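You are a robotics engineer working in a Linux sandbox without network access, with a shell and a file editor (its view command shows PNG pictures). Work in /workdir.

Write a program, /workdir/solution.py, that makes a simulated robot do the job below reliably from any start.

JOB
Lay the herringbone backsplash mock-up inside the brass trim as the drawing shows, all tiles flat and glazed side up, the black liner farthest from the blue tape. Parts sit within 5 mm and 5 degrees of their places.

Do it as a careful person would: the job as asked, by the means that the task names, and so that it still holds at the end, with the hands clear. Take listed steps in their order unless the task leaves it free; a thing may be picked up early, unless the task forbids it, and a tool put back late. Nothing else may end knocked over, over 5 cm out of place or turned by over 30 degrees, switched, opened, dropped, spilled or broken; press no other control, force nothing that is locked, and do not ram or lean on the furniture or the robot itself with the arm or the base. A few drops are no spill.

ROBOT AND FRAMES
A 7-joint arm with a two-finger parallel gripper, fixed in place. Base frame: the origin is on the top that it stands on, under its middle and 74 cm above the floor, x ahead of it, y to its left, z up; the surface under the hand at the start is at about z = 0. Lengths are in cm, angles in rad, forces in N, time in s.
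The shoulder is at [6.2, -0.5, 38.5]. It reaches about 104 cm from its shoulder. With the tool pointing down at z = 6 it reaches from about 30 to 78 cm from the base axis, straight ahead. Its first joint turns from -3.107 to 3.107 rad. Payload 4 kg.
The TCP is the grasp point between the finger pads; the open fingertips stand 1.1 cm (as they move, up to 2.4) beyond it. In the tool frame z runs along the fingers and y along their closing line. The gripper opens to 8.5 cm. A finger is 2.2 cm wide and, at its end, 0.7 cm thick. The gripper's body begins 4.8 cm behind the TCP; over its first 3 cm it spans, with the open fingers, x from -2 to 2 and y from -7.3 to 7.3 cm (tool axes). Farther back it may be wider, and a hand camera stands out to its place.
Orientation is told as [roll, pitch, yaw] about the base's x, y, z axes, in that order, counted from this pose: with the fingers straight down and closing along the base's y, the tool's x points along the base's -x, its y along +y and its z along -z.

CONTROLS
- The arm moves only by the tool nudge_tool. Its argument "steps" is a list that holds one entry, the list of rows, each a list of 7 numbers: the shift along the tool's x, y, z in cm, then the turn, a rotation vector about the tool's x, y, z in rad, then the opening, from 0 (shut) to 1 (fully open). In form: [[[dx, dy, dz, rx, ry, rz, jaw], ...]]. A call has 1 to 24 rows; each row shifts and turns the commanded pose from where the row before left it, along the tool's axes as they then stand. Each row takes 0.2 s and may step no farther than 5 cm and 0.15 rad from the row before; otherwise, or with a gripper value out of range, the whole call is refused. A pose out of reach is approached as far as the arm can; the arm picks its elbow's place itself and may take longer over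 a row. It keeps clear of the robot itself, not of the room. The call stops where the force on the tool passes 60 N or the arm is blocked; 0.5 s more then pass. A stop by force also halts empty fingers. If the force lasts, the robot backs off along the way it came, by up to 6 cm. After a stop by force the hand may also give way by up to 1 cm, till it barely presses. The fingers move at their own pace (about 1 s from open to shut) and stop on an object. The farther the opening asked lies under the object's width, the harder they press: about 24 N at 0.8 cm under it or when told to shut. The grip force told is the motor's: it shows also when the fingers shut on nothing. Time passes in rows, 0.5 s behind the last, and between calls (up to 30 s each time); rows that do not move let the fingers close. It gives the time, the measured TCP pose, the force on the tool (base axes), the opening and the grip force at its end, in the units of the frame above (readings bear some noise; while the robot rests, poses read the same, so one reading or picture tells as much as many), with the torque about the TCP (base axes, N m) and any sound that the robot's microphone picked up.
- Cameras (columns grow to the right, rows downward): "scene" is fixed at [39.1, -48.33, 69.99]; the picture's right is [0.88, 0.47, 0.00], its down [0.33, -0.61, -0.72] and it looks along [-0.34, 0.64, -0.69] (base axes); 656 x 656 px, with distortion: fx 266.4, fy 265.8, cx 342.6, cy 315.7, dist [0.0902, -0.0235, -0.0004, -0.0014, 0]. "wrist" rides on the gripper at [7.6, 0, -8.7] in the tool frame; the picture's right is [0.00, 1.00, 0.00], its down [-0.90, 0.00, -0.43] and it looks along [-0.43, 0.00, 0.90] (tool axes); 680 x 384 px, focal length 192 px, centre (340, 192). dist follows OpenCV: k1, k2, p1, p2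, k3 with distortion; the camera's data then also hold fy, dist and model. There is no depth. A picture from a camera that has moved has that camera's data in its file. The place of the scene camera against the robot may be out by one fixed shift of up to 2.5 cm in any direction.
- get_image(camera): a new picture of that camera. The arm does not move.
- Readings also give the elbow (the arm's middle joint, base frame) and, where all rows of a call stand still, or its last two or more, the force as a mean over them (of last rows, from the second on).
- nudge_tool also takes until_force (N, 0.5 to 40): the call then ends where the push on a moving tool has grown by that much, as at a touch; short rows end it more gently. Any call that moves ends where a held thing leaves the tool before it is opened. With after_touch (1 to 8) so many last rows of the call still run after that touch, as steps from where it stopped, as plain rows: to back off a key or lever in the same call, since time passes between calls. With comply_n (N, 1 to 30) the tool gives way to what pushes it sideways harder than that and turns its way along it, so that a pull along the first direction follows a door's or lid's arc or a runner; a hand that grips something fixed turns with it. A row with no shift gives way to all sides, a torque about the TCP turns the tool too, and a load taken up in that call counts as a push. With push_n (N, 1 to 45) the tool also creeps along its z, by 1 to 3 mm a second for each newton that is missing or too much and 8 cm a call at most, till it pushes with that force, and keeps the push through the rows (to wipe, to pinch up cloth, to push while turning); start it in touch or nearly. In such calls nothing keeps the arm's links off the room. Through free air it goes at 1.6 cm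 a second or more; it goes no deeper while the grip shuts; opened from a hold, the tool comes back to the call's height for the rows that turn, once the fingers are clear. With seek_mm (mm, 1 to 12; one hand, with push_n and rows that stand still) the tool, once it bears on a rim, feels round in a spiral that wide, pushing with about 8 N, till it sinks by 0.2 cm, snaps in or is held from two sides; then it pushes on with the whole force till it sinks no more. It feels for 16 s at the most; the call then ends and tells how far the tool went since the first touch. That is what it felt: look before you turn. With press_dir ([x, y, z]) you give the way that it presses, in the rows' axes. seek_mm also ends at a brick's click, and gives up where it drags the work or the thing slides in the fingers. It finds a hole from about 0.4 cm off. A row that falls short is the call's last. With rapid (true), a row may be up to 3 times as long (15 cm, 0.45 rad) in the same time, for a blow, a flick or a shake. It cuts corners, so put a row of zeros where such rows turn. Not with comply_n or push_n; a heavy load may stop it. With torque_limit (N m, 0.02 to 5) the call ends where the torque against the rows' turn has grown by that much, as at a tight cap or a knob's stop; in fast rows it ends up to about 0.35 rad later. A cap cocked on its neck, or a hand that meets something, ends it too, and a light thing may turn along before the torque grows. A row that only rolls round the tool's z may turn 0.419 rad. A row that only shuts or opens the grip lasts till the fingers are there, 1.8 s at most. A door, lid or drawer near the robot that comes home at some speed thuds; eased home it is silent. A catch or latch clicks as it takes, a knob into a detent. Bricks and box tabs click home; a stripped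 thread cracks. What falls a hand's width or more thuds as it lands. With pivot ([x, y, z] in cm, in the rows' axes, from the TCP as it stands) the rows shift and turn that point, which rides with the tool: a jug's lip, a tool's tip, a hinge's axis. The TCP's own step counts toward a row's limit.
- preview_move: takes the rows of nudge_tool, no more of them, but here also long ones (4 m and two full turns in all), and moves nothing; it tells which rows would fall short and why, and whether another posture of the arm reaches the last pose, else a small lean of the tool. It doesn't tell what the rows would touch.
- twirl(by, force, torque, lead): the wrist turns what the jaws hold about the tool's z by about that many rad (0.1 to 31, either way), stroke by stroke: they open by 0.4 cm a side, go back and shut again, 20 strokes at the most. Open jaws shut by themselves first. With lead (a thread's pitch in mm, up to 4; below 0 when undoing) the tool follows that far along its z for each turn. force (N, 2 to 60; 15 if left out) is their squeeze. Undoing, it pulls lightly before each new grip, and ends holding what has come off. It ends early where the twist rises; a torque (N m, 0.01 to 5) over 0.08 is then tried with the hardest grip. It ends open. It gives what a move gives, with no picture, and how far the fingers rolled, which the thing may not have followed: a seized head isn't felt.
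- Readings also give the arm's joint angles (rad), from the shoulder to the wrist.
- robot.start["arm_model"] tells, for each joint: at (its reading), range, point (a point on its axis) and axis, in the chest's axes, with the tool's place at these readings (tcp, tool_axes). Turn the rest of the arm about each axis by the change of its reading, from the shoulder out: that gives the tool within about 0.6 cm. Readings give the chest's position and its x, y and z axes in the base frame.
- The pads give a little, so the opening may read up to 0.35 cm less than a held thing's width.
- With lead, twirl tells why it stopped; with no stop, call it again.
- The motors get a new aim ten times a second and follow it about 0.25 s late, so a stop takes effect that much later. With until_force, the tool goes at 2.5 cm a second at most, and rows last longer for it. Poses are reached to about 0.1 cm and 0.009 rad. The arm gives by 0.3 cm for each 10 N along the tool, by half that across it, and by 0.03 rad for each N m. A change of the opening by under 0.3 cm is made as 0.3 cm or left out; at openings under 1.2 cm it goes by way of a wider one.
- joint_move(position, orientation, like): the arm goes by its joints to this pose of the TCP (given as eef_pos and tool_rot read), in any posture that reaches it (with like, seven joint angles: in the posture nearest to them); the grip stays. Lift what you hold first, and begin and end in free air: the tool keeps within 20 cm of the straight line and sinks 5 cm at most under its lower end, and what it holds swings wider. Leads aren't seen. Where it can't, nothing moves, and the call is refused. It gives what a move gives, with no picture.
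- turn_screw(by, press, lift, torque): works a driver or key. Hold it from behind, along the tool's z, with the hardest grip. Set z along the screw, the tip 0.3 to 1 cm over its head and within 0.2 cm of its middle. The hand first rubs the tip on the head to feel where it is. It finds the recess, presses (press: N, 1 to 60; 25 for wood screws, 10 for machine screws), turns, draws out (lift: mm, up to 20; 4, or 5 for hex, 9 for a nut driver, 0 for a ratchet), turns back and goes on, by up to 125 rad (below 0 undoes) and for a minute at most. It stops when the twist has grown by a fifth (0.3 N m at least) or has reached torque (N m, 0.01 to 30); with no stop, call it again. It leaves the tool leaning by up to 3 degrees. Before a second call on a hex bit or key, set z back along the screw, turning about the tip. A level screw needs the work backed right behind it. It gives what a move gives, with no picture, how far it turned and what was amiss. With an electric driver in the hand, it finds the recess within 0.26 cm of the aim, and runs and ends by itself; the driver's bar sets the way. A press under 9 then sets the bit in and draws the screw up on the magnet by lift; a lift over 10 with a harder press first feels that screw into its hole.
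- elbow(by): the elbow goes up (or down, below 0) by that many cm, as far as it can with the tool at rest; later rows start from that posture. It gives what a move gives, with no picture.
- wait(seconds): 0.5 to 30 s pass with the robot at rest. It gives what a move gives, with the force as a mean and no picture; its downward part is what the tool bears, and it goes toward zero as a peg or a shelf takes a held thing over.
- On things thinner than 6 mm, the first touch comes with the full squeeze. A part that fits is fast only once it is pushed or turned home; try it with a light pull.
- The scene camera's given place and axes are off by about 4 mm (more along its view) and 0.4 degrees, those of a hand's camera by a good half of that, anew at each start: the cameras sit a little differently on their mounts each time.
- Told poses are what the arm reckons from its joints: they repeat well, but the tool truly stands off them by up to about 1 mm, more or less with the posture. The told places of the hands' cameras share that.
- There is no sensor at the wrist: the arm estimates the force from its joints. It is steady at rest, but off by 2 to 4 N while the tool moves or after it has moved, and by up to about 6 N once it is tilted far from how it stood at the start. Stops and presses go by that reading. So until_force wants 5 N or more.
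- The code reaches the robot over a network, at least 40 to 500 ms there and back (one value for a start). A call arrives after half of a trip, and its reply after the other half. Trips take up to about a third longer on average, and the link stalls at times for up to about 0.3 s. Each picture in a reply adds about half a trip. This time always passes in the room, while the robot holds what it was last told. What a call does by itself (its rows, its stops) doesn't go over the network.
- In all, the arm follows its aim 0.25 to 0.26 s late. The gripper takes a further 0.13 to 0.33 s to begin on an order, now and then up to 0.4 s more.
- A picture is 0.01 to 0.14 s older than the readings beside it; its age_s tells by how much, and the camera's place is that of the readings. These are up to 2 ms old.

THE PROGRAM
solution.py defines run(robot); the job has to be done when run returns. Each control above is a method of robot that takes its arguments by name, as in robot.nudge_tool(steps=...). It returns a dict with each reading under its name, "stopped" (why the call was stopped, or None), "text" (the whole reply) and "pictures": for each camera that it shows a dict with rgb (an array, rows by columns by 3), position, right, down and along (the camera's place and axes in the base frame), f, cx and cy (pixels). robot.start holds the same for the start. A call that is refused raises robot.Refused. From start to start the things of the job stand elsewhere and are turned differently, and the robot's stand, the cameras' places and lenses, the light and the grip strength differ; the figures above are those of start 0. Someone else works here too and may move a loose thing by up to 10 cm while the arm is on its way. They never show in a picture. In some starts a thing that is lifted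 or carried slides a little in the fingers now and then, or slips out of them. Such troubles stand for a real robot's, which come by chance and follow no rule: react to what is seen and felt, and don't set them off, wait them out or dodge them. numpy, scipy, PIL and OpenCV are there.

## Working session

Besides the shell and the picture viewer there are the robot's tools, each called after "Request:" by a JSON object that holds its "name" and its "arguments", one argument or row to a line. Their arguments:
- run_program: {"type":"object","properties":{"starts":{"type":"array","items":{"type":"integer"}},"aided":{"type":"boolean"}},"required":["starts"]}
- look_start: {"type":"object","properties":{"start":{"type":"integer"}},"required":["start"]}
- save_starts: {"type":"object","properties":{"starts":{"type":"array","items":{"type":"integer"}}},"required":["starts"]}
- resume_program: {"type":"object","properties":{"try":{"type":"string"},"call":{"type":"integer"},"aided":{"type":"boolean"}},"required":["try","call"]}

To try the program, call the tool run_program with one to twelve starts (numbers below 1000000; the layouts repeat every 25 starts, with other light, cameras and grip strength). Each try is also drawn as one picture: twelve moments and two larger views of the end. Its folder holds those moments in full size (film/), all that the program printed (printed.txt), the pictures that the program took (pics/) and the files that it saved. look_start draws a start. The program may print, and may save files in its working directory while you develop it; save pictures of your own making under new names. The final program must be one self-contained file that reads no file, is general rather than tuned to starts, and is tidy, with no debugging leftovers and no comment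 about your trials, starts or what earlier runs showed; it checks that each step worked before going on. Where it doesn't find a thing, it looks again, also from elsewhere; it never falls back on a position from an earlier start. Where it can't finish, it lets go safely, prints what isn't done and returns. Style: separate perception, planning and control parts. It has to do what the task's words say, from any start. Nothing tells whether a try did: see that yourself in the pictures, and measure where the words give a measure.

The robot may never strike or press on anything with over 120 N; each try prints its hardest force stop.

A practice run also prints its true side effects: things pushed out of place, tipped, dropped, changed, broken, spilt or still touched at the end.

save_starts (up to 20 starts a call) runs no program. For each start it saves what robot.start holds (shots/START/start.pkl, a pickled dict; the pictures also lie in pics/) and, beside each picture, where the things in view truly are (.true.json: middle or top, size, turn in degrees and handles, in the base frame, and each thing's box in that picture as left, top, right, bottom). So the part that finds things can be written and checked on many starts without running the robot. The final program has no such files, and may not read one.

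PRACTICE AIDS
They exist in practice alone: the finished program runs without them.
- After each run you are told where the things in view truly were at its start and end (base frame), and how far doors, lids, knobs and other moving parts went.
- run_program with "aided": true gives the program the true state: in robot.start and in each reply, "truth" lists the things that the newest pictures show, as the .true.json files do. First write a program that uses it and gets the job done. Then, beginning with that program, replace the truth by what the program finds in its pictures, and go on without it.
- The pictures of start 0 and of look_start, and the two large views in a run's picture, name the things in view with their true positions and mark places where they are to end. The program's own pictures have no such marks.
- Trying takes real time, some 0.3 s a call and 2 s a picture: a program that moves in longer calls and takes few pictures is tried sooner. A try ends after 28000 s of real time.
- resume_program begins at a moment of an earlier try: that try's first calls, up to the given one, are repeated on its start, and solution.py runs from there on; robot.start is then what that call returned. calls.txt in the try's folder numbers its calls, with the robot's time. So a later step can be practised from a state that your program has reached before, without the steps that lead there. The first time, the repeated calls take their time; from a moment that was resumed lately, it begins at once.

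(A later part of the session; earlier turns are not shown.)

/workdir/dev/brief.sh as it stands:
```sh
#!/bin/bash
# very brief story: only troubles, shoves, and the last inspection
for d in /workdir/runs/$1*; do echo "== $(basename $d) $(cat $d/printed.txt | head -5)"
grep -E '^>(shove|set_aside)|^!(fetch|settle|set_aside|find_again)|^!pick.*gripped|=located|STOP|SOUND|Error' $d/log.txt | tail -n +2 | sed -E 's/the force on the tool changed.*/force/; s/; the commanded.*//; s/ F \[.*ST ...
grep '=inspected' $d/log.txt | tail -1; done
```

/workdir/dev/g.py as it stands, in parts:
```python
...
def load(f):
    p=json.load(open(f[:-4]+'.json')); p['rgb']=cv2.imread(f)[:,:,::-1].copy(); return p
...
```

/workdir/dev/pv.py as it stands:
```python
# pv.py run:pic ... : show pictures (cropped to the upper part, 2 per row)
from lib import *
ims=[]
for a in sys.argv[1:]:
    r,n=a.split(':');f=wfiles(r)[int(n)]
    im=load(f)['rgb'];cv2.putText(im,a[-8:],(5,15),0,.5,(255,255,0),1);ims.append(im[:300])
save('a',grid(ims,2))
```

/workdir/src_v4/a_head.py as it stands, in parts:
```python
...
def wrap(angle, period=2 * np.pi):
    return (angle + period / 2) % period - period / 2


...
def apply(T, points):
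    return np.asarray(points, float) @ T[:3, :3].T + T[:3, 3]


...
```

Request:
{"name": "run_program", "arguments": {
  "starts": [415,324,501,505,506,510,517,522]
}}

```text
start 415: the program ran to its end; ended at 1891 s after 1106 calls; force stops 0; side effects: none; picture: runs/036_start415/film.png
truly, at the start (base frame, cm): long tile middle [11.9, 23.9, 0.6], turned 16.0 degrees; long tile middle [8.8, 45.0, 0.6], turned -167.0 degrees; long tile middle [26.2, 26.1, 0.6], turned 1.0 degrees; long tile middle [29.1, 35.9, 0.6], turned 2.0 degrees; long tile middle [30.9, -18.5, 0.6], turned 2.0 degrees; long tile middle [14.3, -31.9, 0.6], turned -46.0 degrees; long tile middle [50.1, -22.0, 0.6], turned 34.0 degrees; long tile middle [45.2, -37.3, 0.6], turned 66.0 degrees; square tile middle [21.9, 48.9, 0.6], turned 11.0 degrees; square tile middle [33.1, 47.8, 0.6], turned -126.0 degrees; square tile middle [18.1, -48.5, 0.6], turned 162.0 degrees; square tile middle [33.5, -30.0, 0.6], turned 112.0 degrees; pencil liner middle [36.0, 17.9, 1.0], turned 8.0 degrees
truly, at the end (base frame, cm): long tile middle [38.9, -7.8, 1.9], turned -90.0 degrees; long tile middle [33.6, -2.7, 1.9], turned 90.0 degrees; long tile middle [28.5, 2.4, 1.9], turned 90.0 degrees; long tile middle [23.3, 7.6, 1.9], turned -90.0 degrees; long tile middle [31.0, 10.2, 1.9], turned 0.0 degrees; long tile middle [25.9, -5.3, 1.9], turned 0.0 degrees; long tile middle [31.1, -10.4, 1.9], turned 0.0 degrees; long tile middle [36.3, 5.0, 1.9], turned -180.0 degrees; square tile middle [38.8, 10.3, 1.9], turned -90.0 degrees; square tile middle [23.3, -10.5, 1.9], turned 90.0 degrees; square tile middle [38.8, -0.1, 1.9], turned -90.0 degrees; square tile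 middle [23.3, -0.2, 1.9], turned -90.0 degrees; pencil liner middle [42.3, 0.1, 2.3], turned -90.0 degrees; tile drawing middle [63.1, 8.4, 13.3], turned -93.0 degrees

start 324: the program ran to its end; ended at 929 s after 586 calls; force stops 0; side effects: none; picture: runs/036_start324/film.png
truly, at the start (base frame, cm): long tile middle [49.5, 57.1, 0.6], turned -116.0 degrees; long tile middle [18.7, 39.7, 0.6], turned -152.0 degrees; long tile middle [38.6, 30.7, 0.6], turned -162.0 degrees; long tile middle [33.4, 41.0, 0.6], turned -20.0 degrees; long tile middle [15.6, -10.2, 0.6], turned 2.0 degrees; long tile middle [16.7, -28.2, 0.6], turned 135.0 degrees; long tile middle [44.4, -14.4, 0.6], turned 169.0 degrees; long tile middle [28.6, -16.3, 0.6], turned -166.0 degrees; square tile middle [7.5, 54.7, 0.6], turned 60.0 degrees; square tile middle [18.3, 50.6, 0.6], turned 38.0 degrees; square tile middle [31.0, -27.9, 0.6], turned -132.0 degrees; square tile middle [15.6, -42.4, 0.6], turned -56.0 degrees; pencil liner middle [16.8, 28.5, 1.0], turned -167.0 degrees; tile drawing middle [66.2, 18.5, 13.3], turned -93.0 degrees
truly, at the end (base frame, cm): long tile middle [38.8, 2.2, 1.9], turned -90.0 degrees; long tile middle [33.7, 7.4, 1.9], turned -90.0 degrees; long tile middle [23.3, 17.8, 1.9], turned -90.0 degrees; long tile middle [28.5, 12.5, 1.9], turned 90.0 degrees; long tile middle [31.0, 20.3, 1.9], turned 0.0 degrees; long tile middle [36.2, 15.1, 1.9], turned 180.0 degrees; long tile middle [25.9, 4.8, 1.9], turned 180.0 degrees; long tile middle [31.1, -0.4, 1.9], turned 180.0 degrees; square tile middle [23.3, -0.4, 1.9], turned 90.0 degrees; square tile middle [38.8, 20.4, 1.9], turned 0.0 degrees; square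 tile middle [23.3, 10.0, 1.9], turned 0.0 degrees; square tile middle [38.8, 9.9, 1.9], turned 0.0 degrees; pencil liner middle [42.2, 10.0, 2.3], turned -90.0 degrees; tile drawing middle [66.2, 18.5, 13.3], turned -93.0 degrees

start 501: the program ran to its end; ended at 984 s after 631 calls; force stops 0; side effects: none; picture: runs/036_start501/film.png
truly, at the start (base frame, cm): long tile middle [23.4, 46.4, 0.6], turned 11.0 degrees; long tile middle [5.6, 43.3, 0.6], turned 23.0 degrees; long tile middle [39.3, 47.2, 0.6], turned 3.0 degrees; long tile middle [32.9, 57.8, 0.6], turned -20.0 degrees; long tile middle [20.4, -3.8, 0.6], turned 1.0 degrees; long tile middle [25.1, -12.3, 0.6], turned 7.0 degrees; long tile middle [9.8, -29.3, 0.6], turned 173.0 degrees; long tile middle [43.8, 1.6, 0.6], turned -7.0 degrees; square tile middle [13.8, 70.7, 0.6], turned -75.0 degrees; square tile middle [22.3, 70.9, 0.6], turned 2.0 degrees; square tile middle [35.5, -15.2, 0.6], turned -73.0 degrees; square tile middle [27.7, -33.1, 0.6], turned 126.0 degrees; pencil liner middle [29.4, 39.7, 1.0], turned -2.0 degrees
truly, at the end (base frame, cm): long tile middle [23.3, 27.6, 1.9], turned 90.0 degrees; long tile middle [33.7, 17.3, 1.9], turned 90.0 degrees; long tile middle [28.5, 22.6, 1.9], turned 90.0 degrees; long tile middle [38.9, 12.2, 1.9], turned 90.0 degrees; long tile middle [31.0, 30.3, 1.9], turned 0.0 degrees; long tile middle [36.2, 25.1, 1.9], turned 0.0 degrees; long tile middle [31.1, 9.6, 1.9], turned -180.0 degrees; long tile middle [25.9, 14.7, 1.9], turned 0.0 degrees; square tile middle [23.3, 9.6, 1.9], turned -90.0 degrees; square tile middle [38.8, 30.3, 1.9], turned -90.0 degrees; square tile middle [38.9, 19.9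, 1.9], turned 0.0 degrees; square tile middle [23.4, 19.9, 1.9], turned -90.0 degrees; pencil liner middle [42.3, 20.0, 2.3], turned 90.0 degrees; tile drawing middle [64.7, 24.8, 13.3], turned -84.0 degrees

start 505: the program ran to its end; ended at 768 s after 543 calls; force stops 0; side effects: none; picture: runs/036_start505/film.png
truly, at the start (base frame, cm): long tile middle [28.0, 9.6, 0.6], turned 144.0 degrees; long tile middle [41.1, 8.3, 0.6], turned -51.0 degrees; long tile middle [38.1, -0.3, 0.6], turned -45.0 degrees; long tile middle [57.6, -14.7, 0.6], turned 169.0 degrees; long tile middle [-5.8, -21.2, 0.6], turned -22.0 degrees; long tile middle [-1.3, -60.5, 0.6], turned -28.0 degrees; long tile middle [16.1, -46.9, 0.6], turned -32.0 degrees; long tile middle [6.5, -53.4, 0.6], turned 111.0 degrees; square tile middle [38.9, 25.3, 0.6], turned 49.0 degrees; square tile middle [57.2, 11.3, 0.6], turned -167.0 degrees; square tile middle [-10.5, -32.2, 0.6], turned 121.0 degrees; square tile middle [-9.6, -46.9, 0.6], turned 88.0 degrees; pencil liner middle [41.7, -15.8, 1.0], turned -45.0 degrees; tile drawing middle [40.1, -48.0, 13.3], turned -133.0 degrees; filler tub middle [12.0, -82.7, 3.7], turned -135.0 degrees
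truly, at the end (base frame, cm): long tile middle [22.1, -18.2, 1.9], turned 45.0 degrees; long tile middle [22.1, -33.0, 1.9], turned -135.0 degrees; long tile middle [22.0, -10.9, 1.9], turned 45.0 degrees; long tile middle [22.1, -25.5, 1.9], turned 45.0 degrees; long tile middle [14.8, -29.2, 1.9], turned 135.0 degrees; long tile middle [29.4, -21.9, 1.9], turned -45.0 degrees; long tile middle [29.3, -14.5, 1.9], turned -45.0 degrees; long tile middle [14.7, -21.9, 1.9], turned 135.0 degrees; square tile middle [34.8, -20.1, 1.9], turned -45.0 degrees; square tile middle [9.3, -23.8, 1.9], turned 45.0 degrees; square tile middle [16.6, -16.4, 1.9], turned -135.0 degrees; square tile middle [27.5, -27.3, 1.9], turned 135.0 degrees; pencil liner middle [30.0, -30.0, 2.3], turned -135.0 degrees; tile drawing middle [40.1, -48.0, 13.3], turned -133.0 degrees

start 506: the program ran to its end; ended at 847 s after 625 calls; force stops 0; side effects: none; picture: runs/036_start506/film.png
truly, at the start (base frame, cm): long tile middle [43.1, 19.0, 0.6], turned 22.0 degrees; long tile middle [56.0, 22.3, 0.6], turned -49.0 degrees; long tile middle [75.7, 16.7, 0.6], turned -39.0 degrees; long tile middle [73.6, 4.0, 0.6], turned -173.0 degrees; long tile middle [27.1, -49.8, 0.6], turned -171.0 degrees; long tile middle [10.4, -19.1, 0.6], turned -48.0 degrees; long tile middle [22.9, -24.6, 0.6], turned -129.0 degrees; long tile middle [16.5, -41.6, 0.6], turned -1.0 degrees; square tile middle [50.8, 40.1, 0.6], turned -18.0 degrees; square tile middle [67.7, 40.0, 0.6], turned 147.0 degrees; square tile middle [-8.8, -34.6, 0.6], turned 67.0 degrees; square tile middle [2.6, -34.7, 0.6], turned -153.0 degrees; pencil liner middle [60.1, 1.6, 1.0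], turned -32.0 degrees; tile drawing middle [56.8, -36.7, 13.3], turned -139.0 degrees
truly, at the end (base frame, cm): long tile middle [36.0, 3.1, 1.9], turned 45.0 degrees; long tile middle [36.0, -4.2, 1.9], turned 45.0 degrees; long tile middle [36.1, -18.8, 1.9], turned -135.0 degrees; long tile middle [36.1, -11.5, 1.9], turned -135.0 degrees; long tile middle [43.4, -7.9, 1.9], turned 135.0 degrees; long tile middle [43.4, -0.6, 1.9], turned -45.0 degrees; long tile middle [28.7, -15.1, 1.9], turned -45.0 degrees; long tile middle [28.7, -7.9, 1.9], turned -45.0 degrees; square tile middle [23.3, -9.7, 1.9], turned -45.0 degrees; square tile middle [49.0, -6.0, 1.9], turned 45.0 degrees; square tile middle [41.6, -13.3, 1.9], turned 135.0 degrees; square tile middle [30.6, -2.4, 1.9], turned -45.0 degrees; pencil liner middle [44.0, -15.8, 2.3], turned 45.0 degrees; tile drawing middle [56.8, -36.7, 13.3], turned -139.0 degrees

start 510: the program ran to its end; ended at 813 s after 614 calls; force stops 0; side effects: none; picture: runs/036_start510/film.png
truly, at the start (base frame, cm): long tile middle [30.4, -2.7, 0.6], turned -49.0 degrees; long tile middle [37.7, 4.4, 0.6], turned -47.0 degrees; long tile middle [57.7, -11.6, 0.6], turned -159.0 degrees; long tile middle [45.9, -7.1, 0.6], turned 11.0 degrees; long tile middle [-0.6, -34.3, 0.6], turned -52.0 degrees; long tile middle [-5.6, -40.3, 0.6], turned 134.0 degrees; long tile middle [7.6, -47.5, 0.6], turned -23.0 degrees; long tile middle [4.4, -64.0, 0.6], turned 71.0 degrees; square tile middle [15.1, 14.2, 0.6], turned -65.0 degrees; square tile middle [57.8, 3.4, 0.6], turned 71.0 degrees; square tile middle [-6.7, -59.7, 0.6], turned -174.0 degrees; square tile middle [-9.7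, -50.3, 0.6], turned -169.0 degrees; pencil liner middle [29.9, -11.5, 1.0], turned -41.0 degrees; tile drawing middle [45.7, -42.3, 13.3], turned -121.0 degrees
truly, at the end (base frame, cm): long tile middle [18.5, -29.0, 1.9], turned -135.0 degrees; long tile middle [18.5, -21.8, 1.9], turned -135.0 degrees; long tile middle [18.5, -36.5, 1.9], turned 44.0 degrees; long tile middle [18.5, -14.5, 1.9], turned -135.0 degrees; long tile middle [25.8, -18.1, 1.9], turned -45.0 degrees; long tile middle [25.9, -25.5, 1.9], turned 135.0 degrees; long tile middle [11.2, -25.4, 1.9], turned -45.0 degrees; long tile middle [11.1, -32.8, 1.9], turned 135.0 degrees; square tile middle [31.3, -23.6, 1.9], turned -135.0 degrees; square tile middle [5.8, -27.2, 1.9], turned -45.0 degrees; square tile middle [24.0, -31.0, 1.9], turned -135.0 degrees; square tile middle [13.1, -20.0, 1.9], turned -135.0 degrees; pencil liner middle [26.4, -33.5, 2.3], turned -135.0 degrees; tile drawing middle [45.7, -42.3, 13.3], turned -121.0 degrees

start 517: the program ran to its end; ended at 1376 s after 848 calls; force stops 0; side effects: none; picture: runs/036_start517/film.png
truly, at the start (base frame, cm): long tile middle [62.3, 7.1, 0.6], turned -155.0 degrees; long tile middle [39.3, 5.1, 0.6], turned -76.0 degrees; long tile middle [40.0, -10.1, 0.6], turned -34.0 degrees; long tile middle [51.2, -5.1, 0.6], turned -123.0 degrees; long tile middle [-30.7, -44.7, 0.6], turned -102.0 degrees; long tile middle [-12.4, -32.9, 0.6], turned 10.0 degrees; long tile middle [3.4, -40.3, 0.6], turned -55.0 degrees; long tile middle [-5.6, -47.5, 0.6], turned -4.0 degrees; square tile middle [51.5, 20.1, 0.6], turned 87.0 degrees; square tile middle [33.6, 16.6, 0.6], turned -137.0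 degrees; square tile middle [-23.5, -57.0, 0.6], turned -49.0 degrees; square tile middle [0.4, -63.5, 0.6], turned -47.0 degrees; pencil liner middle [28.4, -9.5, 1.0], turned -53.0 degrees
truly, at the end (base frame, cm): long tile middle [14.9, -32.9, 1.9], turned 45.0 degrees; long tile middle [15.0, -18.2, 1.9], turned 45.0 degrees; long tile middle [15.0, -10.9, 1.9], turned -135.0 degrees; long tile middle [15.0, -25.5, 1.9], turned 45.0 degrees; long tile middle [7.7, -29.1, 1.9], turned -45.0 degrees; long tile middle [7.7, -21.9, 1.9], turned 135.0 degrees; long tile middle [22.3, -14.6, 1.9], turned -45.0 degrees; long tile middle [22.3, -21.9, 1.9], turned 135.0 degrees; square tile middle [27.8, -20.1, 1.9], turned 45.0 degrees; square tile middle [2.2, -23.7, 1.9], turned 45.0 degrees; square tile middle [20.5, -27.4, 1.9], turned 45.0 degrees; square tile middle [9.5, -16.4, 1.9], turned 45.0 degrees; pencil liner middle [22.9, -29.8, 2.3], turned -135.0 degrees; tile drawing middle [34.4, -44.3, 13.3], turned -137.0 degrees

start 522: the program ran to its end; ended at 1987 s after 1037 calls; force stops 0; side effects: none; picture: runs/036_start522/film.png
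truly, at the start (base frame, cm): long tile middle [33.2, 55.8, 0.6], turned 157.0 degrees; long tile middle [3.9, 30.7, 0.6], turned -39.0 degrees; long tile middle [44.8, 21.3, 0.6], turned 4.0 degrees; long tile middle [41.5, 42.3, 0.6], turned 45.0 degrees; long tile middle [17.0, -22.9, 0.6], turned 13.0 degrees; long tile middle [25.5, -33.4, 0.6], turned -12.0 degrees; long tile middle [46.9, -23.1, 0.6], turned -102.0 degrees; long tile middle [42.9, -37.3, 0.6], turned -176.0 degrees; square tile middle [19.0, 31.4, 0.6], turned 167.0 degrees; square tile middle [19.0, 51.8, 0.6], turned -88.0 degrees; square tile middle [29.6, -18.0, 0.6], turned 179.0 degrees; square tile middle [12.1, -45.9, 0.6], turned -131.0 degrees; pencil liner middle [21.5, 18.1, 1.0], turned 16.0 degrees; filler spreader middle [66.7, 46.9, 0.8], turned -70.0 degrees; tile drawing middle [63.5, 4.7, 13.3], turned -85.0 degrees
truly, at the end (base frame, cm): long tile middle [38.8, -7.8, 1.9], turned 90.0 degrees; long tile middle [28.5, 2.5, 1.9], turned -90.0 degrees; long tile middle [23.3, 7.7, 1.9], turned -90.0 degrees; long tile middle [33.6, -2.6, 1.9], turned -90.0 degrees; long tile middle [31.1, -10.4, 1.9], turned 0.0 degrees; long tile middle [36.3, 5.1, 1.9], turned 0.0 degrees; long tile middle [25.9, -5.2, 1.9], turned 0.0 degrees; long tile middle [31.1, 10.3, 1.9], turned 180.0 degrees; square tile middle [23.3, -10.4, 1.9], turned 90.0 degrees; square tile middle [39.0, 10.3, 1.9], turned -180.0 degrees; square tile middle [23.3, -0.1, 1.9], turned 0.0 degrees; square tile middle [38.8, 0.0, 1.9], turned -90.0 degrees; pencil liner middle [42.4, 0.1, 2.3], turned -90.0 degrees; tile drawing middle [63.5, 4.7, 13.3], turned -85.0 degrees
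```

```bash
cd /workdir; dev/brief.sh 036 100 | cut -c1-2600; grep -h "^cpu" runs/036*/log.txt
```

```text
== 036_start324 
#43 joint t97  [28.6, 41.15, 6.32] STOP the held thing left the tool;!fetch ('a part slipped out of the fingers');=located True green-square<26.57 43.63 1.76|-4.2 9.0 138.2>;shove green-square [-7.45, -0.42, 0.0];#128 nudge t229 2 [44.24, -14.32, 7.11] STOP row 2: the held thing left the tool;!fetch ('a part slipped out of the fingers');=located True white-long<44.23 -14.02 1.20|0.0 0.0 169.1>;shove white-long [-4.47, -0.47, 0.0];shove white-long [0.05, -0.24, 0.0];shove white-square [-5.42, -0.53, 0.0];shove white-square [0.07, -0.29, 0.0];shove green-long [-0.06, -0.21, 0.0];>set_aside;#451 nudge t728 1 [26.66, -23.11, 2.89] STOP row 1: force;shove white-long [-0.05, -0.15, 0.0];shove green-square [-0.15, -0.05, 0.0];#566 nudge t888 14 [42.32, 1.05, 5.71] STOP row 10: force;#572 nudge t897 14 [42.38, 19.02, 5.72] STOP row 9: force
=inspected 0.05,-0.17 0.09,-0.09 0.04,-0.10 -0.04,-0.13 -0.18,-0.19 0.01,-0.12 0.05,-0.06 0.11,-0.03 0.05,-0.04 0.01,-0.07 -0.04,-0.12 -0.09,-0.06 0.01,-0.07
== 036_start415 
shove green-square [-5.38, -0.6, 0.0];shove green-square [0.13, -0.48, 0.0];shove white-long [-4.53, -0.46, 0.0];shove white-long [0.01, -0.29, 0.0];!fetch ('a part has been moved');=located True white-square<35.98 -35.95 1.20|0.0 0.0 39.6>;shove white-square [-7.44, -0.54, 0.0];shove white-square [0.09, -0.35, 0.0];shove white-square [0.06, -0.32, 0.0];=located True black-liner<36.04 17.88 2.00|0.0 0.0 8.9>;shove green-long [-6.46, -0.02, 0.0];#316 nudge t592 15 [31.97, 7.97, 3.5] STOP row 9: force;shove green-long [-4.32, 0.3, -0.0];#329 nudge t616 13 [31.91, 7.65, 3.6] STOP row 7: force;shove green-long [-4.1, 0.22, -0.0];#342 nudge t640 13 [31.97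, 7.66, 3.5] STOP row 6: force;shove green-long [-4.08, 0.31, -0.0];#355 nudge t658 13 [31.95, 7.55, 3.5] STOP row 6: force;shove green-long [-4.18, 0.3, -0.0];#368 nudge t677 13 [32.01, 7.47, 3.58] STOP row 6: force;shove green-long [-3.32, -0.18, 0.0];#409 nudge t746 10 [33.34, 2.73, 3.61] STOP row 10: force;shove green-long [0.0, -0.18, 0.0];shove green-long [0.0, -0.24, 0.0];shove green-long [0.0, -0.3, 0.0];shove green-long [0.0, -0.36, 0.0];!settle ('a part does not go home');>set_aside;shove green-long [-3.84, 0.26, -0.0];#509 nudge t918 13 [31.93, 7.56, 3.93] STOP row 7: force;shove green-long [-3.79, 0.31, -0.0];#522 nudge t936 13 [31.97, 7.55, 3.51] STOP row 6: force;shove green-long [-3.95, 0.33, -0.0];#535 nudge t954 13 [31.96, 7.53, 3.5] STOP row 6: force;shove green-long [-4.0, 0.39, -0.0];#548 nudge t973 13 [31.92, 7.56, 3.54] STOP row 6: force;shove green-long [-3.9, 0.36, -0.0];#561 nudge t992 13 [31.98, 7.49, 3.53] STOP row 6: force;!settle ('a part does not go home');>set_aside;shove green-long [-6.41, -0.09, 0.0];shove green-long [0.28, 0.08, 0.0];shove green-long [-2.44, -0.17, 0.0];shove green-long [-0.01, -0.24, 0.0];!pick ('a part cannot be gripped');!fetch ('a part cannot be gripped');=located True green-long<11.90 23.93 1.20|0.0 0.0 16.1>;>set_aside;#806 joint t1392  [33.73, 16.81, 7.02] STOP the held thing left the tool;!fetch ('a part slipped out of the fingers');=located True green-long<33.74 21.30 1.20|0.0 0.0 8.2>;=located True green-long<33.72 21.22 1.20|0.0 0.0 8.4>;shove green-long [-0.38, 2.57, 0.0];shove white-long [-0.05, -0.16, 0.0];=located True white-long<30.89 -18.40 1.20|0.0 0.0 1.7>;shove white-long [0.08, -2.6, 0.0];shove white-long [-0.06, -0.19, 0.0];#996 joint t1709  [21.84, 48.89, 7.1] STOP the held thing left the tool;!fetch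 ('a part slipped out of the fingers');=located True green-square<22.07 49.07 1.20|0.0 0.0 13.4>;shove green-square [-0.25, -0.07, 0.0];#10
=inspected 0.15,-0.12 0.17,-0.06 0.16,-0.14 0.16,-0.17 0.13,-0.19 0.12,-0.10 0.13,-0.09 0.11,0.04 0.09,-0.09 0.08,-0.04 0.07,-0.13 -0.02,-0.09 -0.07,-0.00
== 036_start501 
shove green-square [-5.37, -0.21, 0.0];>set_aside;shove white-square [0.03, -0.23, 0.0];shove green-long [0.06, -0.2, 0.0];>set_aside;#327 nudge t489 1 [39.87, -12.76, 3.57] STOP row 1: force;=located True white-square<35.33 -15.09 1.36|0.1 0.9 16.7>;=located True white-square<35.31 -15.08 1.36|-2.3 0.5 106.7>;=located True white-square<35.34 -15.11 1.37|-2.2 0.8 105.9>;!pick ('a part cannot be gripped');!fetch ('a part cannot be gripped');=located True white-square<35.33 -15.11 1.38|-1.1 -1.2 16.7>;=located True white-long<37.09 -10.79 2.06|20.2 0.0 159.7>;!fetch ('the grip missed');=located True white-long<37.51 -9.99 1.92|13.3 -0.1 159.8>;>set_aside;#421 nudge t698 1 [29.16, -25.86, 2.87] STOP row 1: force;shove white-long [0.0, -0.2, 0.0];2 >set_aside;#611 nudge t943 14 [42.18, 11.0, 5.61] STOP row 10: force;#617 nudge t953 14 [42.28, 29.01, 5.57] STOP row 13: force
=inspected 0.14,-0.15 0.15,-0.06 0.12,-0.10 0.10,-0.08 0.05,-0.15 -0.04,-0.06 0.09,-0.02 0.14,0.05 0.08,0.02 0.03,-0.04 -0.11,-0.11 -0.04,-0.00 0.02,0.00
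== 036_start505 
shove green-long [-3.7, 4.0, -0.0];shove white-square [-3.71, 4.3, -0.0];shove white-square [0.15, 0.19, -0.0];shove green-long [-1.21, 1.55, -0.0];shove white-long [-1.28, 1.63, -0.0];shove green-square [-1.46, 1.4, 0.0];>set_aside;shove white-long [0.13, 0.09, 0.0];shove white-square [-0.16, 0.09, 0.0];#523 nudge t728 14 [36.36, -23.43, 5.72] STOP row 11: force;#529 nudge t736 14 [23.7, -36.31, 5.72] STOP row 10: force
=inspected -0.20,-0.17 -0.12,-0.13 -0.20,-0.13 -0.13,-0.13 -0.08,-0.14 0.03,-0.13 -0.19,-0.04 -0.16,0.01 -0.08,-0.06 -0.05,-0.02 -0.11,-0.09 0.02,0.13 0.01,0.06
== 036_start506 
shove green-square [-3.87, 3.3, 0.0];shove green-square [-0.17, -0.28, 0.0];#126 joint t198  [31.49, -12.45, 6.97] STOP the held thing left the tool;!fetch ('a part slipped out of the fingers');=located True white-long<31.91 -12.21 3.27|17.8 -0.9 134.6>;shove white-long [0.85, 0.85, 0.0];shove white-long [-3.9, 3.51, 0.0];shove white-square [-0.23, 0.12, 0.0];shove white-square [-0.12, -0.18, 0.0];shove green-long [0.08, -0.08, 0.0];shove green-long [-0.21, 0.13, 0.0];shove green-long [-0.17, -0.09, 0.0];shove green-long [-0.19, 0.1, 0.0];shove white-square [-0.09, -0.15, 0.0];>set_aside;shove white-long [-0.13, -0.1, 0.0];>set_aside;#605 nudge t809 14 [37.88, -22.19, 5.71] STOP row 10: force;#611 nudge t818 14 [50.62, -9.44, 5.71] STOP row 11: force
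=inspected 0.09,-0.22 0.11,-0.13 0.07,-0.14 0.02,-0.13 -0.09,-0.19 0.02,-0.19 0.11,-0.13 0.12,-0.03 0.04,-0.06 -0.01,-0.05 -0.04,-0.04 -0.14,0.06 0.01,-0.07
== 036_start510 
!fetch ('a part has been moved');=located True green-long<30.05 3.42 1.20|0.0 0.0 127.1>;shove green-long [-3.68, 4.23, -0.0];shove green-long [0.19, 0.16, 0.0];shove white-square [-2.83, 2.92, -0.0];shove white-long [0.15, 0.27, -0.0];shove white-long [-0.23, 0.15, 0.0];shove green-long [0.14, 0.16, -0.0];shove white-long [0.11, 0.2, -0.0];>set_aside;shove green-long [0.09, 0.16, -0.0];shove green-long [-0.24, 0.15, 0.0];#442 joint t575  [8.67, -51.52, 6.95] STOP the held thing left the tool;!fetch ('a part slipped out of the fingers');=located True white-long<8.06 -53.91 1.20|0.0 0.0 93.1>;shove white-long [-0.08, 0.15, -0.0];#594 nudge t776 14 [32.94, -27.18, 5.68] STOP row 11: force;#600 nudge t785 14 [20.21, -39.91, 5.72] STOP row 11: force
=inspected -0.18,-0.22 -0.12,-0.11 -0.19,-0.14 -0.13,-0.10 -0.08,-0.13 -0.03,-0.12 -0.19,-0.04 -0.16,0.02 -0.07,-0.07 0.05,-0.07 -0.04,-0.04 0.06,0.05 -0.08,0.02
== 036_start517 
shove green-long [-7.61, 8.12, -0.0];3 shove green-long [0.37, -0.23, 0.0];shove green-long [0.39, -0.24, 0.0];#158 joint t301  [15.49, -23.72, 7.12] STOP the held thing left the tool;!fetch ('a part slipped out of the fingers');=located True white-square<16.19 -22.38 2.47|0.0 0.0 28.7>;>set_aside;shove green-long [0.28, -0.19, 0.0];shove green-long [0.38, -0.24, 0.0];2 shove green-long [0.36, -0.23, 0.0];shove green-long [0.38, -0.24, 0.0];shove white-square [-6.11, 6.71, -0.0];shove white-square [0.26, 0.16, 0.0];shove white-long [-2.22, 2.09, 0.0];#389 nudge t715 2 [39.35, 5.26, 7.17] STOP row 2: the held thing left the tool;!fetch ('a part slipped out of the fingers');=located True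 green-long<39.32 5.19 1.20|0.0 0.0 103.0>;#422 joint t775  [21.01, -21.39, 7.15] STOP the held thing left the tool;!fetch ('a part slipped out of the fingers');=located True green-long<22.24 -21.61 3.33|2.3 -8.4 30.2>;>set_aside;shove green-long [-3.02, 3.35, -0.0];shove green-long [0.32, -0.2, 0.0];shove white-long [-2.39, 2.68, -0.0];shove green-square [-1.54, 1.44, 0.0];shove white-long [0.11, 0.2, -0.0];shove green-long [-0.07, 0.14, -0.0];#828 nudge t1337 14 [29.34, -23.42, 5.67] STOP row 10: force;#834 nudge t1346 14 [16.67, -36.18, 5.65] STOP row 11: force
=inspected -0.15,-0.21 -0.08,-0.16 -0.15,-0.12 -0.11,-0.11 -0.07,-0.12 0.02,-0.11 -0.13,-0.02 -0.12,-0.05 -0.09,-0.06 -0.04,-0.11 -0.04,-0.01 0.07,-0.07 -0.06,-0.06
== 036_start522 
shove green-square [-5.09, -0.33, 0.0];!fetch ('something is in the way on the board');>set_aside;shove green-square [0.07, -0.29, 0.0];shove green-square [0.05, -0.22, 0.0];!fetch ('something is in the way on the board');>set_aside;shove white-long [-4.14, -0.12, 0.0];shove white-square [-7.56, -0.51, 0.0];shove white-square [0.05, -0.32, 0.0];shove white-square [0.06, -0.33, 0.0];shove green-long [-6.11, -0.09, 0.0];#352 nudge t696 15 [32.06, 7.93, 3.52] STOP row 9: force;shove green-long [-4.77, -0.05, 0.0];#365 nudge t724 13 [32.12, 7.83, 3.52] STOP row 6: force;shove green-long [-4.81, -0.06, 0.0];#378 nudge t752 13 [32.09, 7.89, 3.5] STOP row 6: force;shove green-long [-4.81, -0.03, 0.0];#391 nudge t780 13 [32.08, 7.76, 3.49] STOP row 6: force;shove green-long [-4.85, -0.0, 0.0];#404 nudge t806 13 [32.09, 7.8, 3.52] STOP row 6: force;!settle ('a part does not go home');>set_aside;#452 nudge t907 2 [18.01, 27.34, 7.07] STOP row 2: the held thing left the tool;!fetch ('a part slipped out of the fingers');=located True green-long<18.27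 27.38 1.20|0.0 0.0 68.9>;#483 joint t972  [18.26, 27.18, 7.09] STOP the held thing left the tool;!fetch ('a part slipped out of the fingers');=located True green-long<18.39 27.16 1.20|0.0 0.0 68.8>;shove green-long [-6.17, -0.01, 0.0];#534 nudge t1075 15 [31.87, 8.02, 3.52] STOP row 9: force;shove green-long [-4.14, 0.22, -0.0];#547 nudge t1103 13 [31.95, 7.59, 3.59] STOP row 7: force;shove green-long [-4.13, 0.17, -0.0];#560 nudge t1125 13 [31.97, 7.59, 3.46] STOP row 6: force;shove green-long [-4.2, 0.19, -0.0];#573 nudge t1148 13 [31.99, 7.57, 3.5] STOP row 6: force;shove green-long [-4.18, 0.2, -0.0];#586 nudge t1170 13 [31.98, 7.53, 3.47] STOP row 7: force;!settle ('a part does not go home');>set_aside;shove green-long [-6.1, -0.07, 0.0];shove green-long [-2.09, -0.16, 0.0];shove green-long [-0.26, -0.07, 0.0];shove white-square [-0.18, -0.05, 0.0];#830 joint t1598  [34.34, -22.94, 7.1] STOP the held thing left the tool;!fetch ('a part slipped out of the fingers');=located True white-long<32.52 -26.34 1.20|0.0 0.0 169.1>;shove white-long [-0.06, -0.2, 0.0];shove white-long [-0.22, -0.01, 0.0];#941 joint t1796  [31.76, 40.54, 6.9] STOP the held thing left the tool;!fetch ('a part slipped out of the fingers');=located True green-square<29.37 43.18 1.20|0.0 0.0 161.3>;#1017 nudge t1941 14 [42.46, 9.11, 5.66] STOP row 11: force;#1023 nudge t1951 14 [42.5, -8.89, 5.69] STOP row 10: force
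=inspected 0.10,-0.17 0.14,-0.07 0.10,-0.12 0.04,-0.17 -0.00,-0.17 0.04,-0.10 0.09,-0.08 0.10,0.01 0.05,-0.07 0.03,0.04 -0.02,-0.08 -0.02,0.14 -0.07,0.04
cpu 45.44
cpu 145.67
cpu 104.38
cpu 37.82
cpu 45.08
cpu 50.11
cpu 58.54
cpu 76.73
```

```bash
cd /workdir; f=runs/036_start522/log.txt; n=$(grep -n "#352 nudge" $f | cut -d: -f1); sed -n "$((n-62)),$((n+22))p" $f | grep -v "^  #.*joint\|=register\|^>let_go\|^>check" | cut -c1-140
```

```text
  #322 nudge t647 2 [44.95, 21.28, 9.37] F [1.0, -1.0, 1.0] o 6.52 j -0.0 0.0 0.5 -0.4  
  #323 pic 86
>refresh
=seen 2
=approach green-long<44.85 21.27 1.20|0.0 0.0 4.1> grip<44.85 21.27 2.37|0.0 0.0 4.1> o6.5 True
  #324 nudge t650 3 [44.8, 21.23, 4.36] F [0.0, -2.0, 1.0] o 6.52 j 0.0 0.0 0.4 -0.4  
  #325 pic 87
>confirm green-long<44.85 21.27 1.20|0.0 0.0 4.1> 
   fit <-0.09 0.02 0.00|0.0 0.0 -0.2> 1.00
>reach_down green-long<44.76 21.28 1.20|0.0 0.0 3.8> <44.76 21.28 2.37|0.0 0.0 3.8>
  #326 nudge t652 1 [44.72, 21.3, 2.33] F [0.0, -1.0, 0.0] o 6.52 j 0.0 0.0 0.3 -0.4  
  #327 pic 88
>confirm green-long<44.76 21.28 1.20|0.0 0.0 3.8> 
   fit <-0.05 0.00 0.00|0.0 0.0 -0.0> 1.00
  #328 nudge t655 1 [44.73, 21.29, 2.36] F [-0.0, -1.0, 1.0] o 5.12 j 0.0 0.0 0.3 -0.4  
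  #329 pic 89
   fit <0.01 -0.02 0.00|0.0 0.0 -0.1> 1.00
=held <-0.03 0.02 1.16|0.0 0.1 0.1>
>lay slot green-long<-7.70 -8.58 1.20|0.0 0.0 0.0>
  #330 nudge t657 2 [44.7, 21.26, 7.04] F [-0.0, -0.0, -1.0] o 5.12 j 0.0 0.0 0.4 -0.4  
  #333 nudge t665 2 [29.9, 8.32, 5.65] F [1.0, -1.0, -1.0] o 5.12 j 0.0 0.1 -0.2 1.2  
  #334 pic 90
   fit <0.12 -0.00 0.01|-0.0 1.1 -0.0> 1.00
=held <-0.03 0.02 1.16|0.0 0.1 0.1> on board <-8.42 -2.13 3.24|-0.1 -0.0 -179.8>
  #335 nudge t667 4 [29.96, 8.19, 4.52] F [1.0, -1.0, 0.0] o 5.12 j 0.0 0.1 -0.2 1.2  
  #336 pic 91
   fit <0.13 -0.00 0.01|-0.0 1.2 -0.0> 1.00
=held <-0.03 0.02 1.16|0.0 0.1 0.1> on board <-8.30 -2.13 2.12|-0.0 -0.0 -179.8>
  #337 nudge t670 4 [29.59, 7.66, 4.52] F [0.0, 0.0, -1.0] o 5.12 j 0.0 0.1 -0.2 1.2  
  #338 nudge t672 4 [29.54, 7.64, 3.76] F [0.0, -1.0, -0.0] o 5.12 j 0.0 0.1 -0.2 1.2  
  #339 nudge t673 1 [29.54, 7.64, 3.76] F [0.0, -1.0, 2.0] o 5.96 j 0.0 0.1 -0.2 1.2  
  #340 nudge t674 3 [29.55, 7.65, 9.77] F [0.0, -2.0, -0.0] o 5.96 j 0.0 0.1 -0.0 1.2  
>settle slot green-long<-7.70 -8.58 1.20|0.0 0.0 0.0>
>measure green-long<29.52 7.77 2.47|0.0 0.0 90.0>
  #341 nudge t676 2 [29.57, 7.67, 9.75] F [0.0, -2.0, -0.0] o 8.53 j 0.0 0.1 -0.0 1.2  
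  #343 pic 92
  #344 nudge t680 2 [29.53, 6.8, 11.46] F [2.0, 0.0, 1.0] o 8.53 j -0.0 0.1 0.1 1.2  
  #346 pic 93
   fit <0.04 -0.08 0.03|-2.4 -0.4 -0.0> 1.00
   fit <-0.01 -0.03 0.00|0.0 0.0 0.2> 0.87
=measured <-7.79 -2.47 1.20|0.0 0.0 -179.8>
>push_home slot green-long<-7.70 -8.58 1.20|0.0 0.0 0.0>
>shove green-long<29.63 7.81 2.47|0.0 0.0 90.2> [-6.11, -0.09, 0.0] to <27.35 7.72 3.46|0.0 5.7 0.0> o6.0
  #347 nudge t684 2 [41.53, 6.77, 11.49] F [-0.0, -0.0, 0.0] o 6.04 j -0.0 0.1 0.3 1.3  
  #349 nudge t691 2 [33.91, 7.84, 5.89] F [1.0, -1.0, 1.0] o 6.04 j -0.0 -0.0 0.2 -0.2  
>arm_error
  #350 pic 94
>reach_down green-long<29.63 7.81 2.47|0.0 0.0 90.2> <33.92 7.83 3.46|0.0 5.7 -0.0>
  #351 nudge t694 1 [33.85, 7.81, 3.47] F [0.0, -1.0, 1.0] o 6.04 j -0.0 -0.0 0.1 -0.2  
  #352 nudge t696 15 [32.06, 7.93, 3.52] F [1.0, -1.0, 1.0] o 6.04 j -0.0 -0.1 -0.0 -0.2 STOP stopped in row 9: the force on the tool change
  #353 nudge t698 4 [32.86, 7.91, 9.49] F [-0.0, 0.0, 0.0] o 6.04 j -0.0 -0.1 0.2 -0.2  
>measure green-long<28.29 7.79 2.47|0.0 0.0 90.2>
  #354 nudge t700 2 [32.86, 7.91, 9.49] F [-0.0, 0.0, 0.0] o 8.53 j -0.0 -0.1 0.2 -0.2  
  #356 pic 95
  #357 nudge t704 2 [27.32, 14.8, 11.54] F [0.0, -1.0, 0.0] o 8.53 j 0.0 -0.0 0.1 -0.6  
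  #359 pic 96
   fit <-0.01 0.08 -0.01|-2.3 0.4 2.9> 1.00
   fit <-0.01 -0.02 0.00|0.0 0.0 -0.0> 1.00
=measured <-7.75 -3.87 1.20|0.0 0.0 -176.9>
>shove green-long<28.23 7.77 2.47|0.0 0.0 93.1> [-4.77, -0.05, 0.0] to <27.29 7.72 3.46|0.0 5.7 0.0> o6.0
  #360 nudge t712 2 [28.28, 11.75, 11.47] F [0.0, 0.0, -0.0] o 6.04 j 0.0 -0.2 0.1 -1.9  
  #362 nudge t719 2 [32.84, 7.78, 5.9] F [0.0, -1.0, 1.0] o 6.04 j -0.0 0.0 0.1 -0.3  
>arm_error
  #363 pic 97
>reach_down green-long<28.23 7.77 2.47|0.0 0.0 93.1> <32.77 7.77 3.46|0.0 5.7 -0.1>
  #364 nudge t722 1 [32.77, 7.75, 3.44] F [-1.0, -1.0, 1.0] o 6.04 j -0.0 0.0 0.1 -0.3  
```

```bash
cd /workdir; f=runs/036_start522/log.txt; grep -n "^=measured\|^>shove\|^>settle\|^!fetch\|=inspected\|^>lay" $f | head -48 | cut -c1-150
```

```text
83:>lay slot green-square<10.33 -8.58 1.20|0.0 0.0 0.0>
104:>settle slot green-square<10.33 -8.58 1.20|0.0 0.0 0.0>
116:=measured <10.00 -3.49 1.20|0.0 0.0 89.7>
118:>shove green-square<28.61 -9.97 2.47|0.0 0.0 -0.2> [-5.09, -0.33, 0.0] to <27.29 -10.30 3.91|0.0 2.9 0.0> o1.9
140:=measured <10.31 -8.67 1.20|0.0 0.0 88.9>
164:>lay slot white-long<10.33 -0.85 1.20|0.0 0.0 90.0>
184:>settle slot white-long<10.33 -0.85 1.20|0.0 0.0 90.0>
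196:=measured <10.47 -0.82 1.20|0.0 0.0 90.1>
221:>lay slot white-long<5.17 -6.00 1.20|0.0 0.0 90.0>
233:!fetch Setback('something is in the way on the board')
271:=inspected -0.28,-0.07! 0.03,0.07
272:>settle slot green-square<10.33 -8.58 1.20|0.0 0.0 0.0>
284:=measured <10.04 -8.64 1.20|0.0 0.0 89.4>
286:>shove green-square<23.45 -10.02 2.47|0.0 0.0 -0.6> [0.07, -0.29, 0.0] to <23.52 -7.25 4.12|0.0 22.9 -90.0> o1.9
310:=measured <10.16 -8.67 1.20|0.0 0.0 90.0>
311:>shove green-square<23.43 -10.14 2.47|0.0 0.0 -0.0> [0.05, -0.22, 0.0] to <23.48 -7.31 4.12|0.0 22.9 -90.0> o1.9
333:=measured <10.39 -8.70 1.20|0.0 0.0 89.6>
358:>lay slot white-long<5.17 -6.00 1.20|0.0 0.0 90.0>
370:!fetch Setback('something is in the way on the board')
408:=inspected 0.04,-0.08 0.03,0.07
433:>lay slot white-long<5.17 -6.00 1.20|0.0 0.0 90.0>
454:>settle slot white-long<5.17 -6.00 1.20|0.0 0.0 90.0>
466:=measured <5.05 -1.86 1.20|0.0 0.0 90.8>
468:>shove white-long<30.23 -5.03 2.47|0.0 0.0 0.8> [-4.14, -0.12, 0.0] to <32.35 -5.15 3.86|0.0 0.0 0.0> o1.9
490:=measured <5.06 -6.00 1.20|0.0 0.0 90.3>
514:>lay slot white-square<0.03 -8.58 1.20|0.0 0.0 0.0>
534:>settle slot white-square<0.03 -8.58 1.20|0.0 0.0 0.0>
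546:=measured <-0.48 -1.01 1.20|0.0 0.0 -179.7>
548:>shove white-square<31.08 0.51 2.47|0.0 0.0 90.3> [-7.56, -0.51, 0.0] to <27.40 -0.00 3.96|0.0 5.7 0.0> o1.9
572:=measured <-0.24 -8.63 1.20|0.0 0.0 179.6>
573:>shove white-square<23.47 0.26 2.47|0.0 0.0 89.6> [0.05, -0.32, 0.0] to <24.11 3.74 4.08|0.0 14.3 0.0> o0.0
599:=measured <-0.18 -8.63 1.20|0.0 0.0 179.7>
600:>shove white-square<23.46 0.20 2.47|0.0 0.0 89.7> [0.06, -0.33, 0.0] to <24.11 3.68 4.08|0.0 14.3 0.0> o0.0
624:=measured <-0.09 -8.64 1.20|0.0 0.0 180.0>
649:>lay slot green-long<-7.70 -8.58 1.20|0.0 0.0 0.0>
670:>settle slot green-long<-7.70 -8.58 1.20|0.0 0.0 0.0>
682:=measured <-7.79 -2.47 1.20|0.0 0.0 -179.8>
684:>shove green-long<29.63 7.81 2.47|0.0 0.0 90.2> [-6.11, -0.09, 0.0] to <27.35 7.72 3.46|0.0 5.7 0.0> o6.0
706:=measured <-7.75 -3.87 1.20|0.0 0.0 -176.9>
707:>shove green-long<28.23 7.77 2.47|0.0 0.0 93.1> [-4.77, -0.05, 0.0] to <27.29 7.72 3.46|0.0 5.7 0.0> o6.0
729:=measured <-7.76 -3.89 1.20|0.0 0.0 -176.7>
730:>shove green-long<28.21 7.78 2.47|0.0 0.0 93.3> [-4.81, -0.06, 0.0] to <27.23 7.72 3.46|0.0 5.7 0.0> o6.0
752:=measured <-7.73 -3.94 1.20|0.0 0.0 -176.2>
753:>shove green-long<28.16 7.75 2.47|0.0 0.0 93.8> [-4.81, -0.03, 0.0] to <27.17 7.72 3.46|0.0 5.7 0.0> o6.0
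775:=measured <-7.70 -3.96 1.20|0.0 0.0 -176.0>
776:>shove green-long<28.13 7.72 2.47|0.0 0.0 94.0> [-4.85, -0.0, 0.0] to <27.11 7.72 3.46|0.0 5.7 0.0> o6.0
798:=measured <-7.67 -4.03 1.20|0.0 0.0 -175.0>
863:=inspected 0.03,-0.08 0.03,0.06 -0.03,0.00 -0.06,-0.22
```

```bash
cd /workdir/dev; python3 pv.py 036_start522:92 036_start522:93 036_start522:95 036_start522:96 && echo ok
```

```text
ok
```

View /workdir/view/a.png

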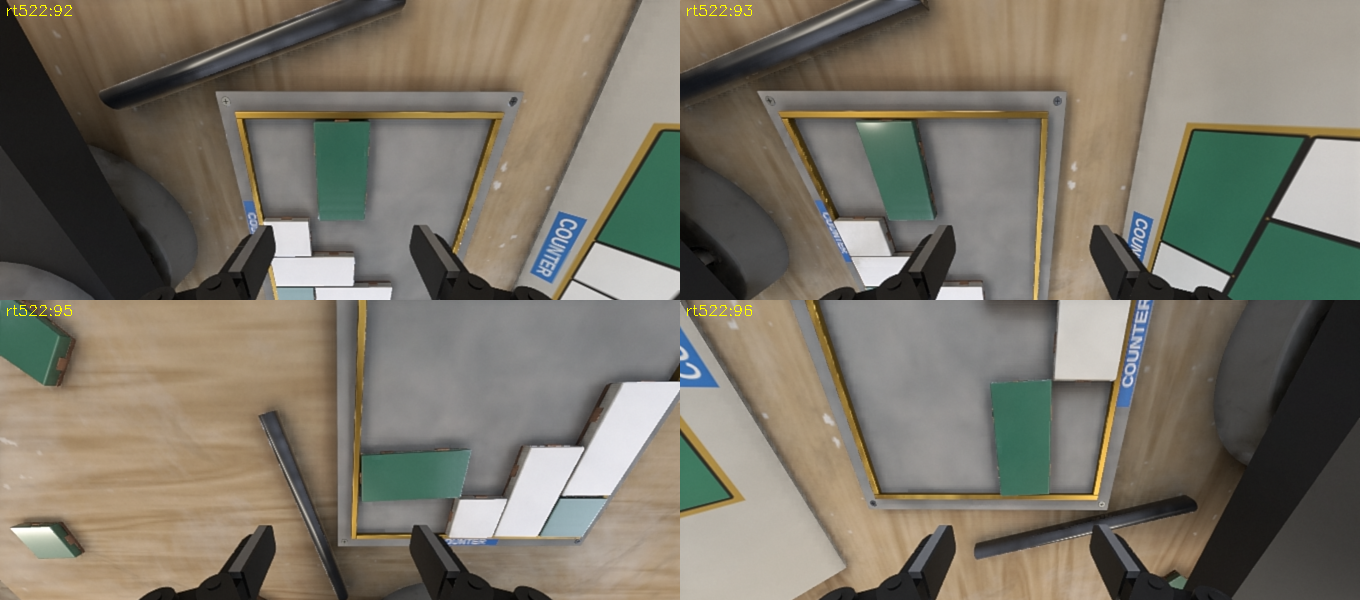

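```bash
cd /workdir/dev; cat > t31.py <<'E'
from lib import *
import re
rows=[]
num=r'(-?[\d.]+)'
P=r'<%s %s %s\|%s %s %s>'%((num,)*6)
for run in sorted(glob.glob('/workdir/runs/03[3-9]*')+glob.glob('/workdir/runs/04*')):
    try: L=open(run+'/log.txt').read().split('\n');board=pickle.load(open(run+'/world.pkl','rb'))[0]
    except Exception: continue
    for i,l in enumerate(L):
        m=re.match(r'>shove (\w+)-(\w+)'+P+r' \[%s, %s, %s\] to '%(num,num,num)+P+r' o'+num,l)
        if not m or m[2]=='liner': continue
        v=np.array([float(x) for x in m.groups()[2:]]);p0,way,tool,o=v[:6],v[6:9],v[9:15],v[15]
        stop=False;res=None;drag=True
        for k in L[i+1:i+32]:
            if 'STOP' in k: stop=True
            if k.startswith('>reach_down'): drag=False
            if k.startswith('>shove') or k.startswith('!'): break
            mm=re.match('=measured '+P,k)
            if mm: res=apply(board,[float(x) for x in mm.groups()[:3]]);break
        if res is None or abs(p0[2]-2.47)>.15: continue
        ax=board[:3,:2];a=np.argmax(abs(way@ax));d=ax[:,a]*np.sign(way@ax[:,a])
        short=(p0[:3]+way-res)@d;moved=(res-p0[:3])@d
        rel=round(wrap(np.radians(tool[5])-np.arctan2(d[1],d[0]))/(np.pi/2))%4
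        rows.append((drag,rel,round(tool[4]),o,round(tool[2],1),a,way@d,moved,short,stop,run[-12:],m[2]))
import collections
G=collections.defaultdict(list)
for r in rows:
    if not r[9]: G[(r[0],r[1] if not r[0] else 0,int(round(r[2]/6)*6),r[6]>1)].append(r)
for k in sorted(G):
    g=G[k];s=np.array([r[8] for r in g]);print('drag' if k[0] else 'push','quarter',k[1],'lean',k[2],'far' if k[3] else 'near','n',len(g),'short med %.2f min %.2f max %.2f'%(np.median(s),s.min(),s.max()),'moved med %.2f'%np.median([r[7] for r in g]),'z',np.median([r[4] for r in g]))
E
python3 t31.py; f=../runs/036_start517/log.txt; grep -n "^=measured\|^>shove\|^>settle\|^!fetch\|=inspected\|^>lay" $f | head -30 | cut -c1-150
```

```text
push quarter 0 lean -12 near n 11 short med 0.05 min -0.09 max 0.12 moved med 0.21 z 4.0
push quarter 0 lean 0 near n 1 short med 0.16 min 0.16 max 0.16 moved med 0.08 z 3.9
push quarter 0 lean 24 near n 7 short med 0.00 min -0.13 max 0.31 moved med 0.21 z 4.1
push quarter 1 lean 12 near n 7 short med 0.24 min 0.06 max 0.26 moved med 0.09 z 4.1
push quarter 2 lean -24 near n 1 short med 0.04 min 0.04 max 0.04 moved med 0.25 z 3.7
push quarter 2 lean 0 near n 75 short med -0.06 min -0.26 max 0.13 moved med 0.26 z 3.9
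push quarter 2 lean 0 far n 60 short med -0.09 min -0.28 max 0.03 moved med 4.63 z 3.9
push quarter 2 lean 6 far n 8 short med -0.12 min -0.28 max -0.02 moved med 6.60 z 3.8
push quarter 2 lean 12 near n 6 short med -0.03 min -0.13 max 0.11 moved med 0.33 z 4.1
push quarter 2 lean 12 far n 16 short med -0.17 min -0.33 max 0.05 moved med 7.67 z 4.0
push quarter 3 lean 12 near n 1 short med 0.24 min 0.24 max 0.24 moved med 0.11 z 4.1
drag quarter 0 lean 0 near n 1 short med 0.29 min 0.29 max 0.29 moved med 0.07 z 4.8
drag quarter 0 lean 12 near n 1 short med 0.24 min 0.24 max 0.24 moved med 0.13 z 5.0
drag quarter 0 lean 24 near n 9 short med 0.43 min 0.31 max 0.45 moved med -0.00 z 5.1
82:>lay slot green-long<-7.75 -8.58 1.20|0.0 0.0 0.0>
102:>settle slot green-long<-7.75 -8.58 1.20|0.0 0.0 0.0>
114:=measured <-7.40 2.55 1.20|0.0 0.0 0.1>
116:>shove green-long<22.60 -19.07 2.47|0.0 0.0 -134.9> [-7.61, 8.12, -0.0] to <17.88 -13.83 3.57|0.0 14.3 -45.0> o6.0
139:=measured <-7.60 -8.90 1.20|0.0 0.0 0.1>
140:>shove green-long<14.66 -10.82 2.47|0.0 0.0 -134.9> [0.37, -0.23, 0.0] to <15.08 -11.06 5.11|0.0 25.8 -6.4> o0.0
167:=measured <-7.54 -8.90 1.20|0.0 0.0 -0.2>
168:>shove green-long<14.61 -10.87 2.47|0.0 0.0 -135.2> [0.37, -0.23, 0.0] to <15.03 -11.11 5.11|0.0 25.8 -6.6> o0.0
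193:=measured <-7.54 -8.90 1.20|0.0 0.0 -0.2>
194:>shove green-long<14.62 -10.87 2.47|0.0 0.0 -135.2> [0.37, -0.23, 0.0] to <15.03 -11.10 5.11|0.0 25.8 -6.6> o0.0
219:=measured <-7.53 -8.92 1.20|0.0 0.0 -0.0>
220:>shove green-long<14.59 -10.86 2.47|0.0 0.0 -135.1> [0.39, -0.24, 0.0] to <15.03 -11.10 5.11|0.0 25.8 -6.6> o0.0
245:=measured <-7.50 -8.78 1.20|0.0 0.0 -0.5>
273:>lay slot white-square<-0.03 -8.58 1.20|0.0 0.0 0.0>
280:!fetch Setback('a part slipped out of the fingers')
360:=inspected 0.19,-0.17!
361:>settle slot green-long<-7.75 -8.58 1.20|0.0 0.0 0.0>
373:=measured <-7.62 -8.81 1.20|0.0 0.0 -0.7>
375:>shove green-long<14.74 -10.87 2.47|0.0 0.0 -135.8> [0.28, -0.19, 0.0] to <15.07 -11.07 5.11|0.0 25.8 -6.2> o0.0
402:=measured <-7.54 -8.91 1.20|0.0 0.0 -0.0>
403:>shove green-long<14.61 -10.86 2.47|0.0 0.0 -135.1> [0.38, -0.24, 0.0] to <15.04 -11.10 5.11|0.0 25.8 -6.6> o0.0
428:=measured <-7.54 -8.90 1.20|0.0 0.0 -0.2>
429:>shove green-long<14.62 -10.87 2.47|0.0 0.0 -135.2> [0.36, -0.23, 0.0] to <15.03 -11.11 5.11|0.0 25.8 -6.6> o0.0
454:=measured <-7.54 -8.89 1.20|0.0 0.0 -0.2>
455:>shove green-long<14.62 -10.87 2.47|0.0 0.0 -135.2> [0.36, -0.23, 0.0] to <15.03 -11.11 5.11|0.0 25.8 -6.6> o0.0
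480:=measured <-7.52 -8.91 1.20|0.0 0.0 -0.1>
481:>shove green-long<14.59 -10.87 2.47|0.0 0.0 -135.2> [0.38, -0.24, 0.0] to <15.03 -11.11 5.11|0.0 25.8 -6.7> o0.0
506:=measured <-7.52 -8.92 1.20|0.0 0.0 -0.0>
530:>lay slot white-square<-0.03 -8.58 1.20|0.0 0.0 0.0>
550:>settle slot white-square<-0.03 -8.58 1.20|0.0 0.0 0.0>
```

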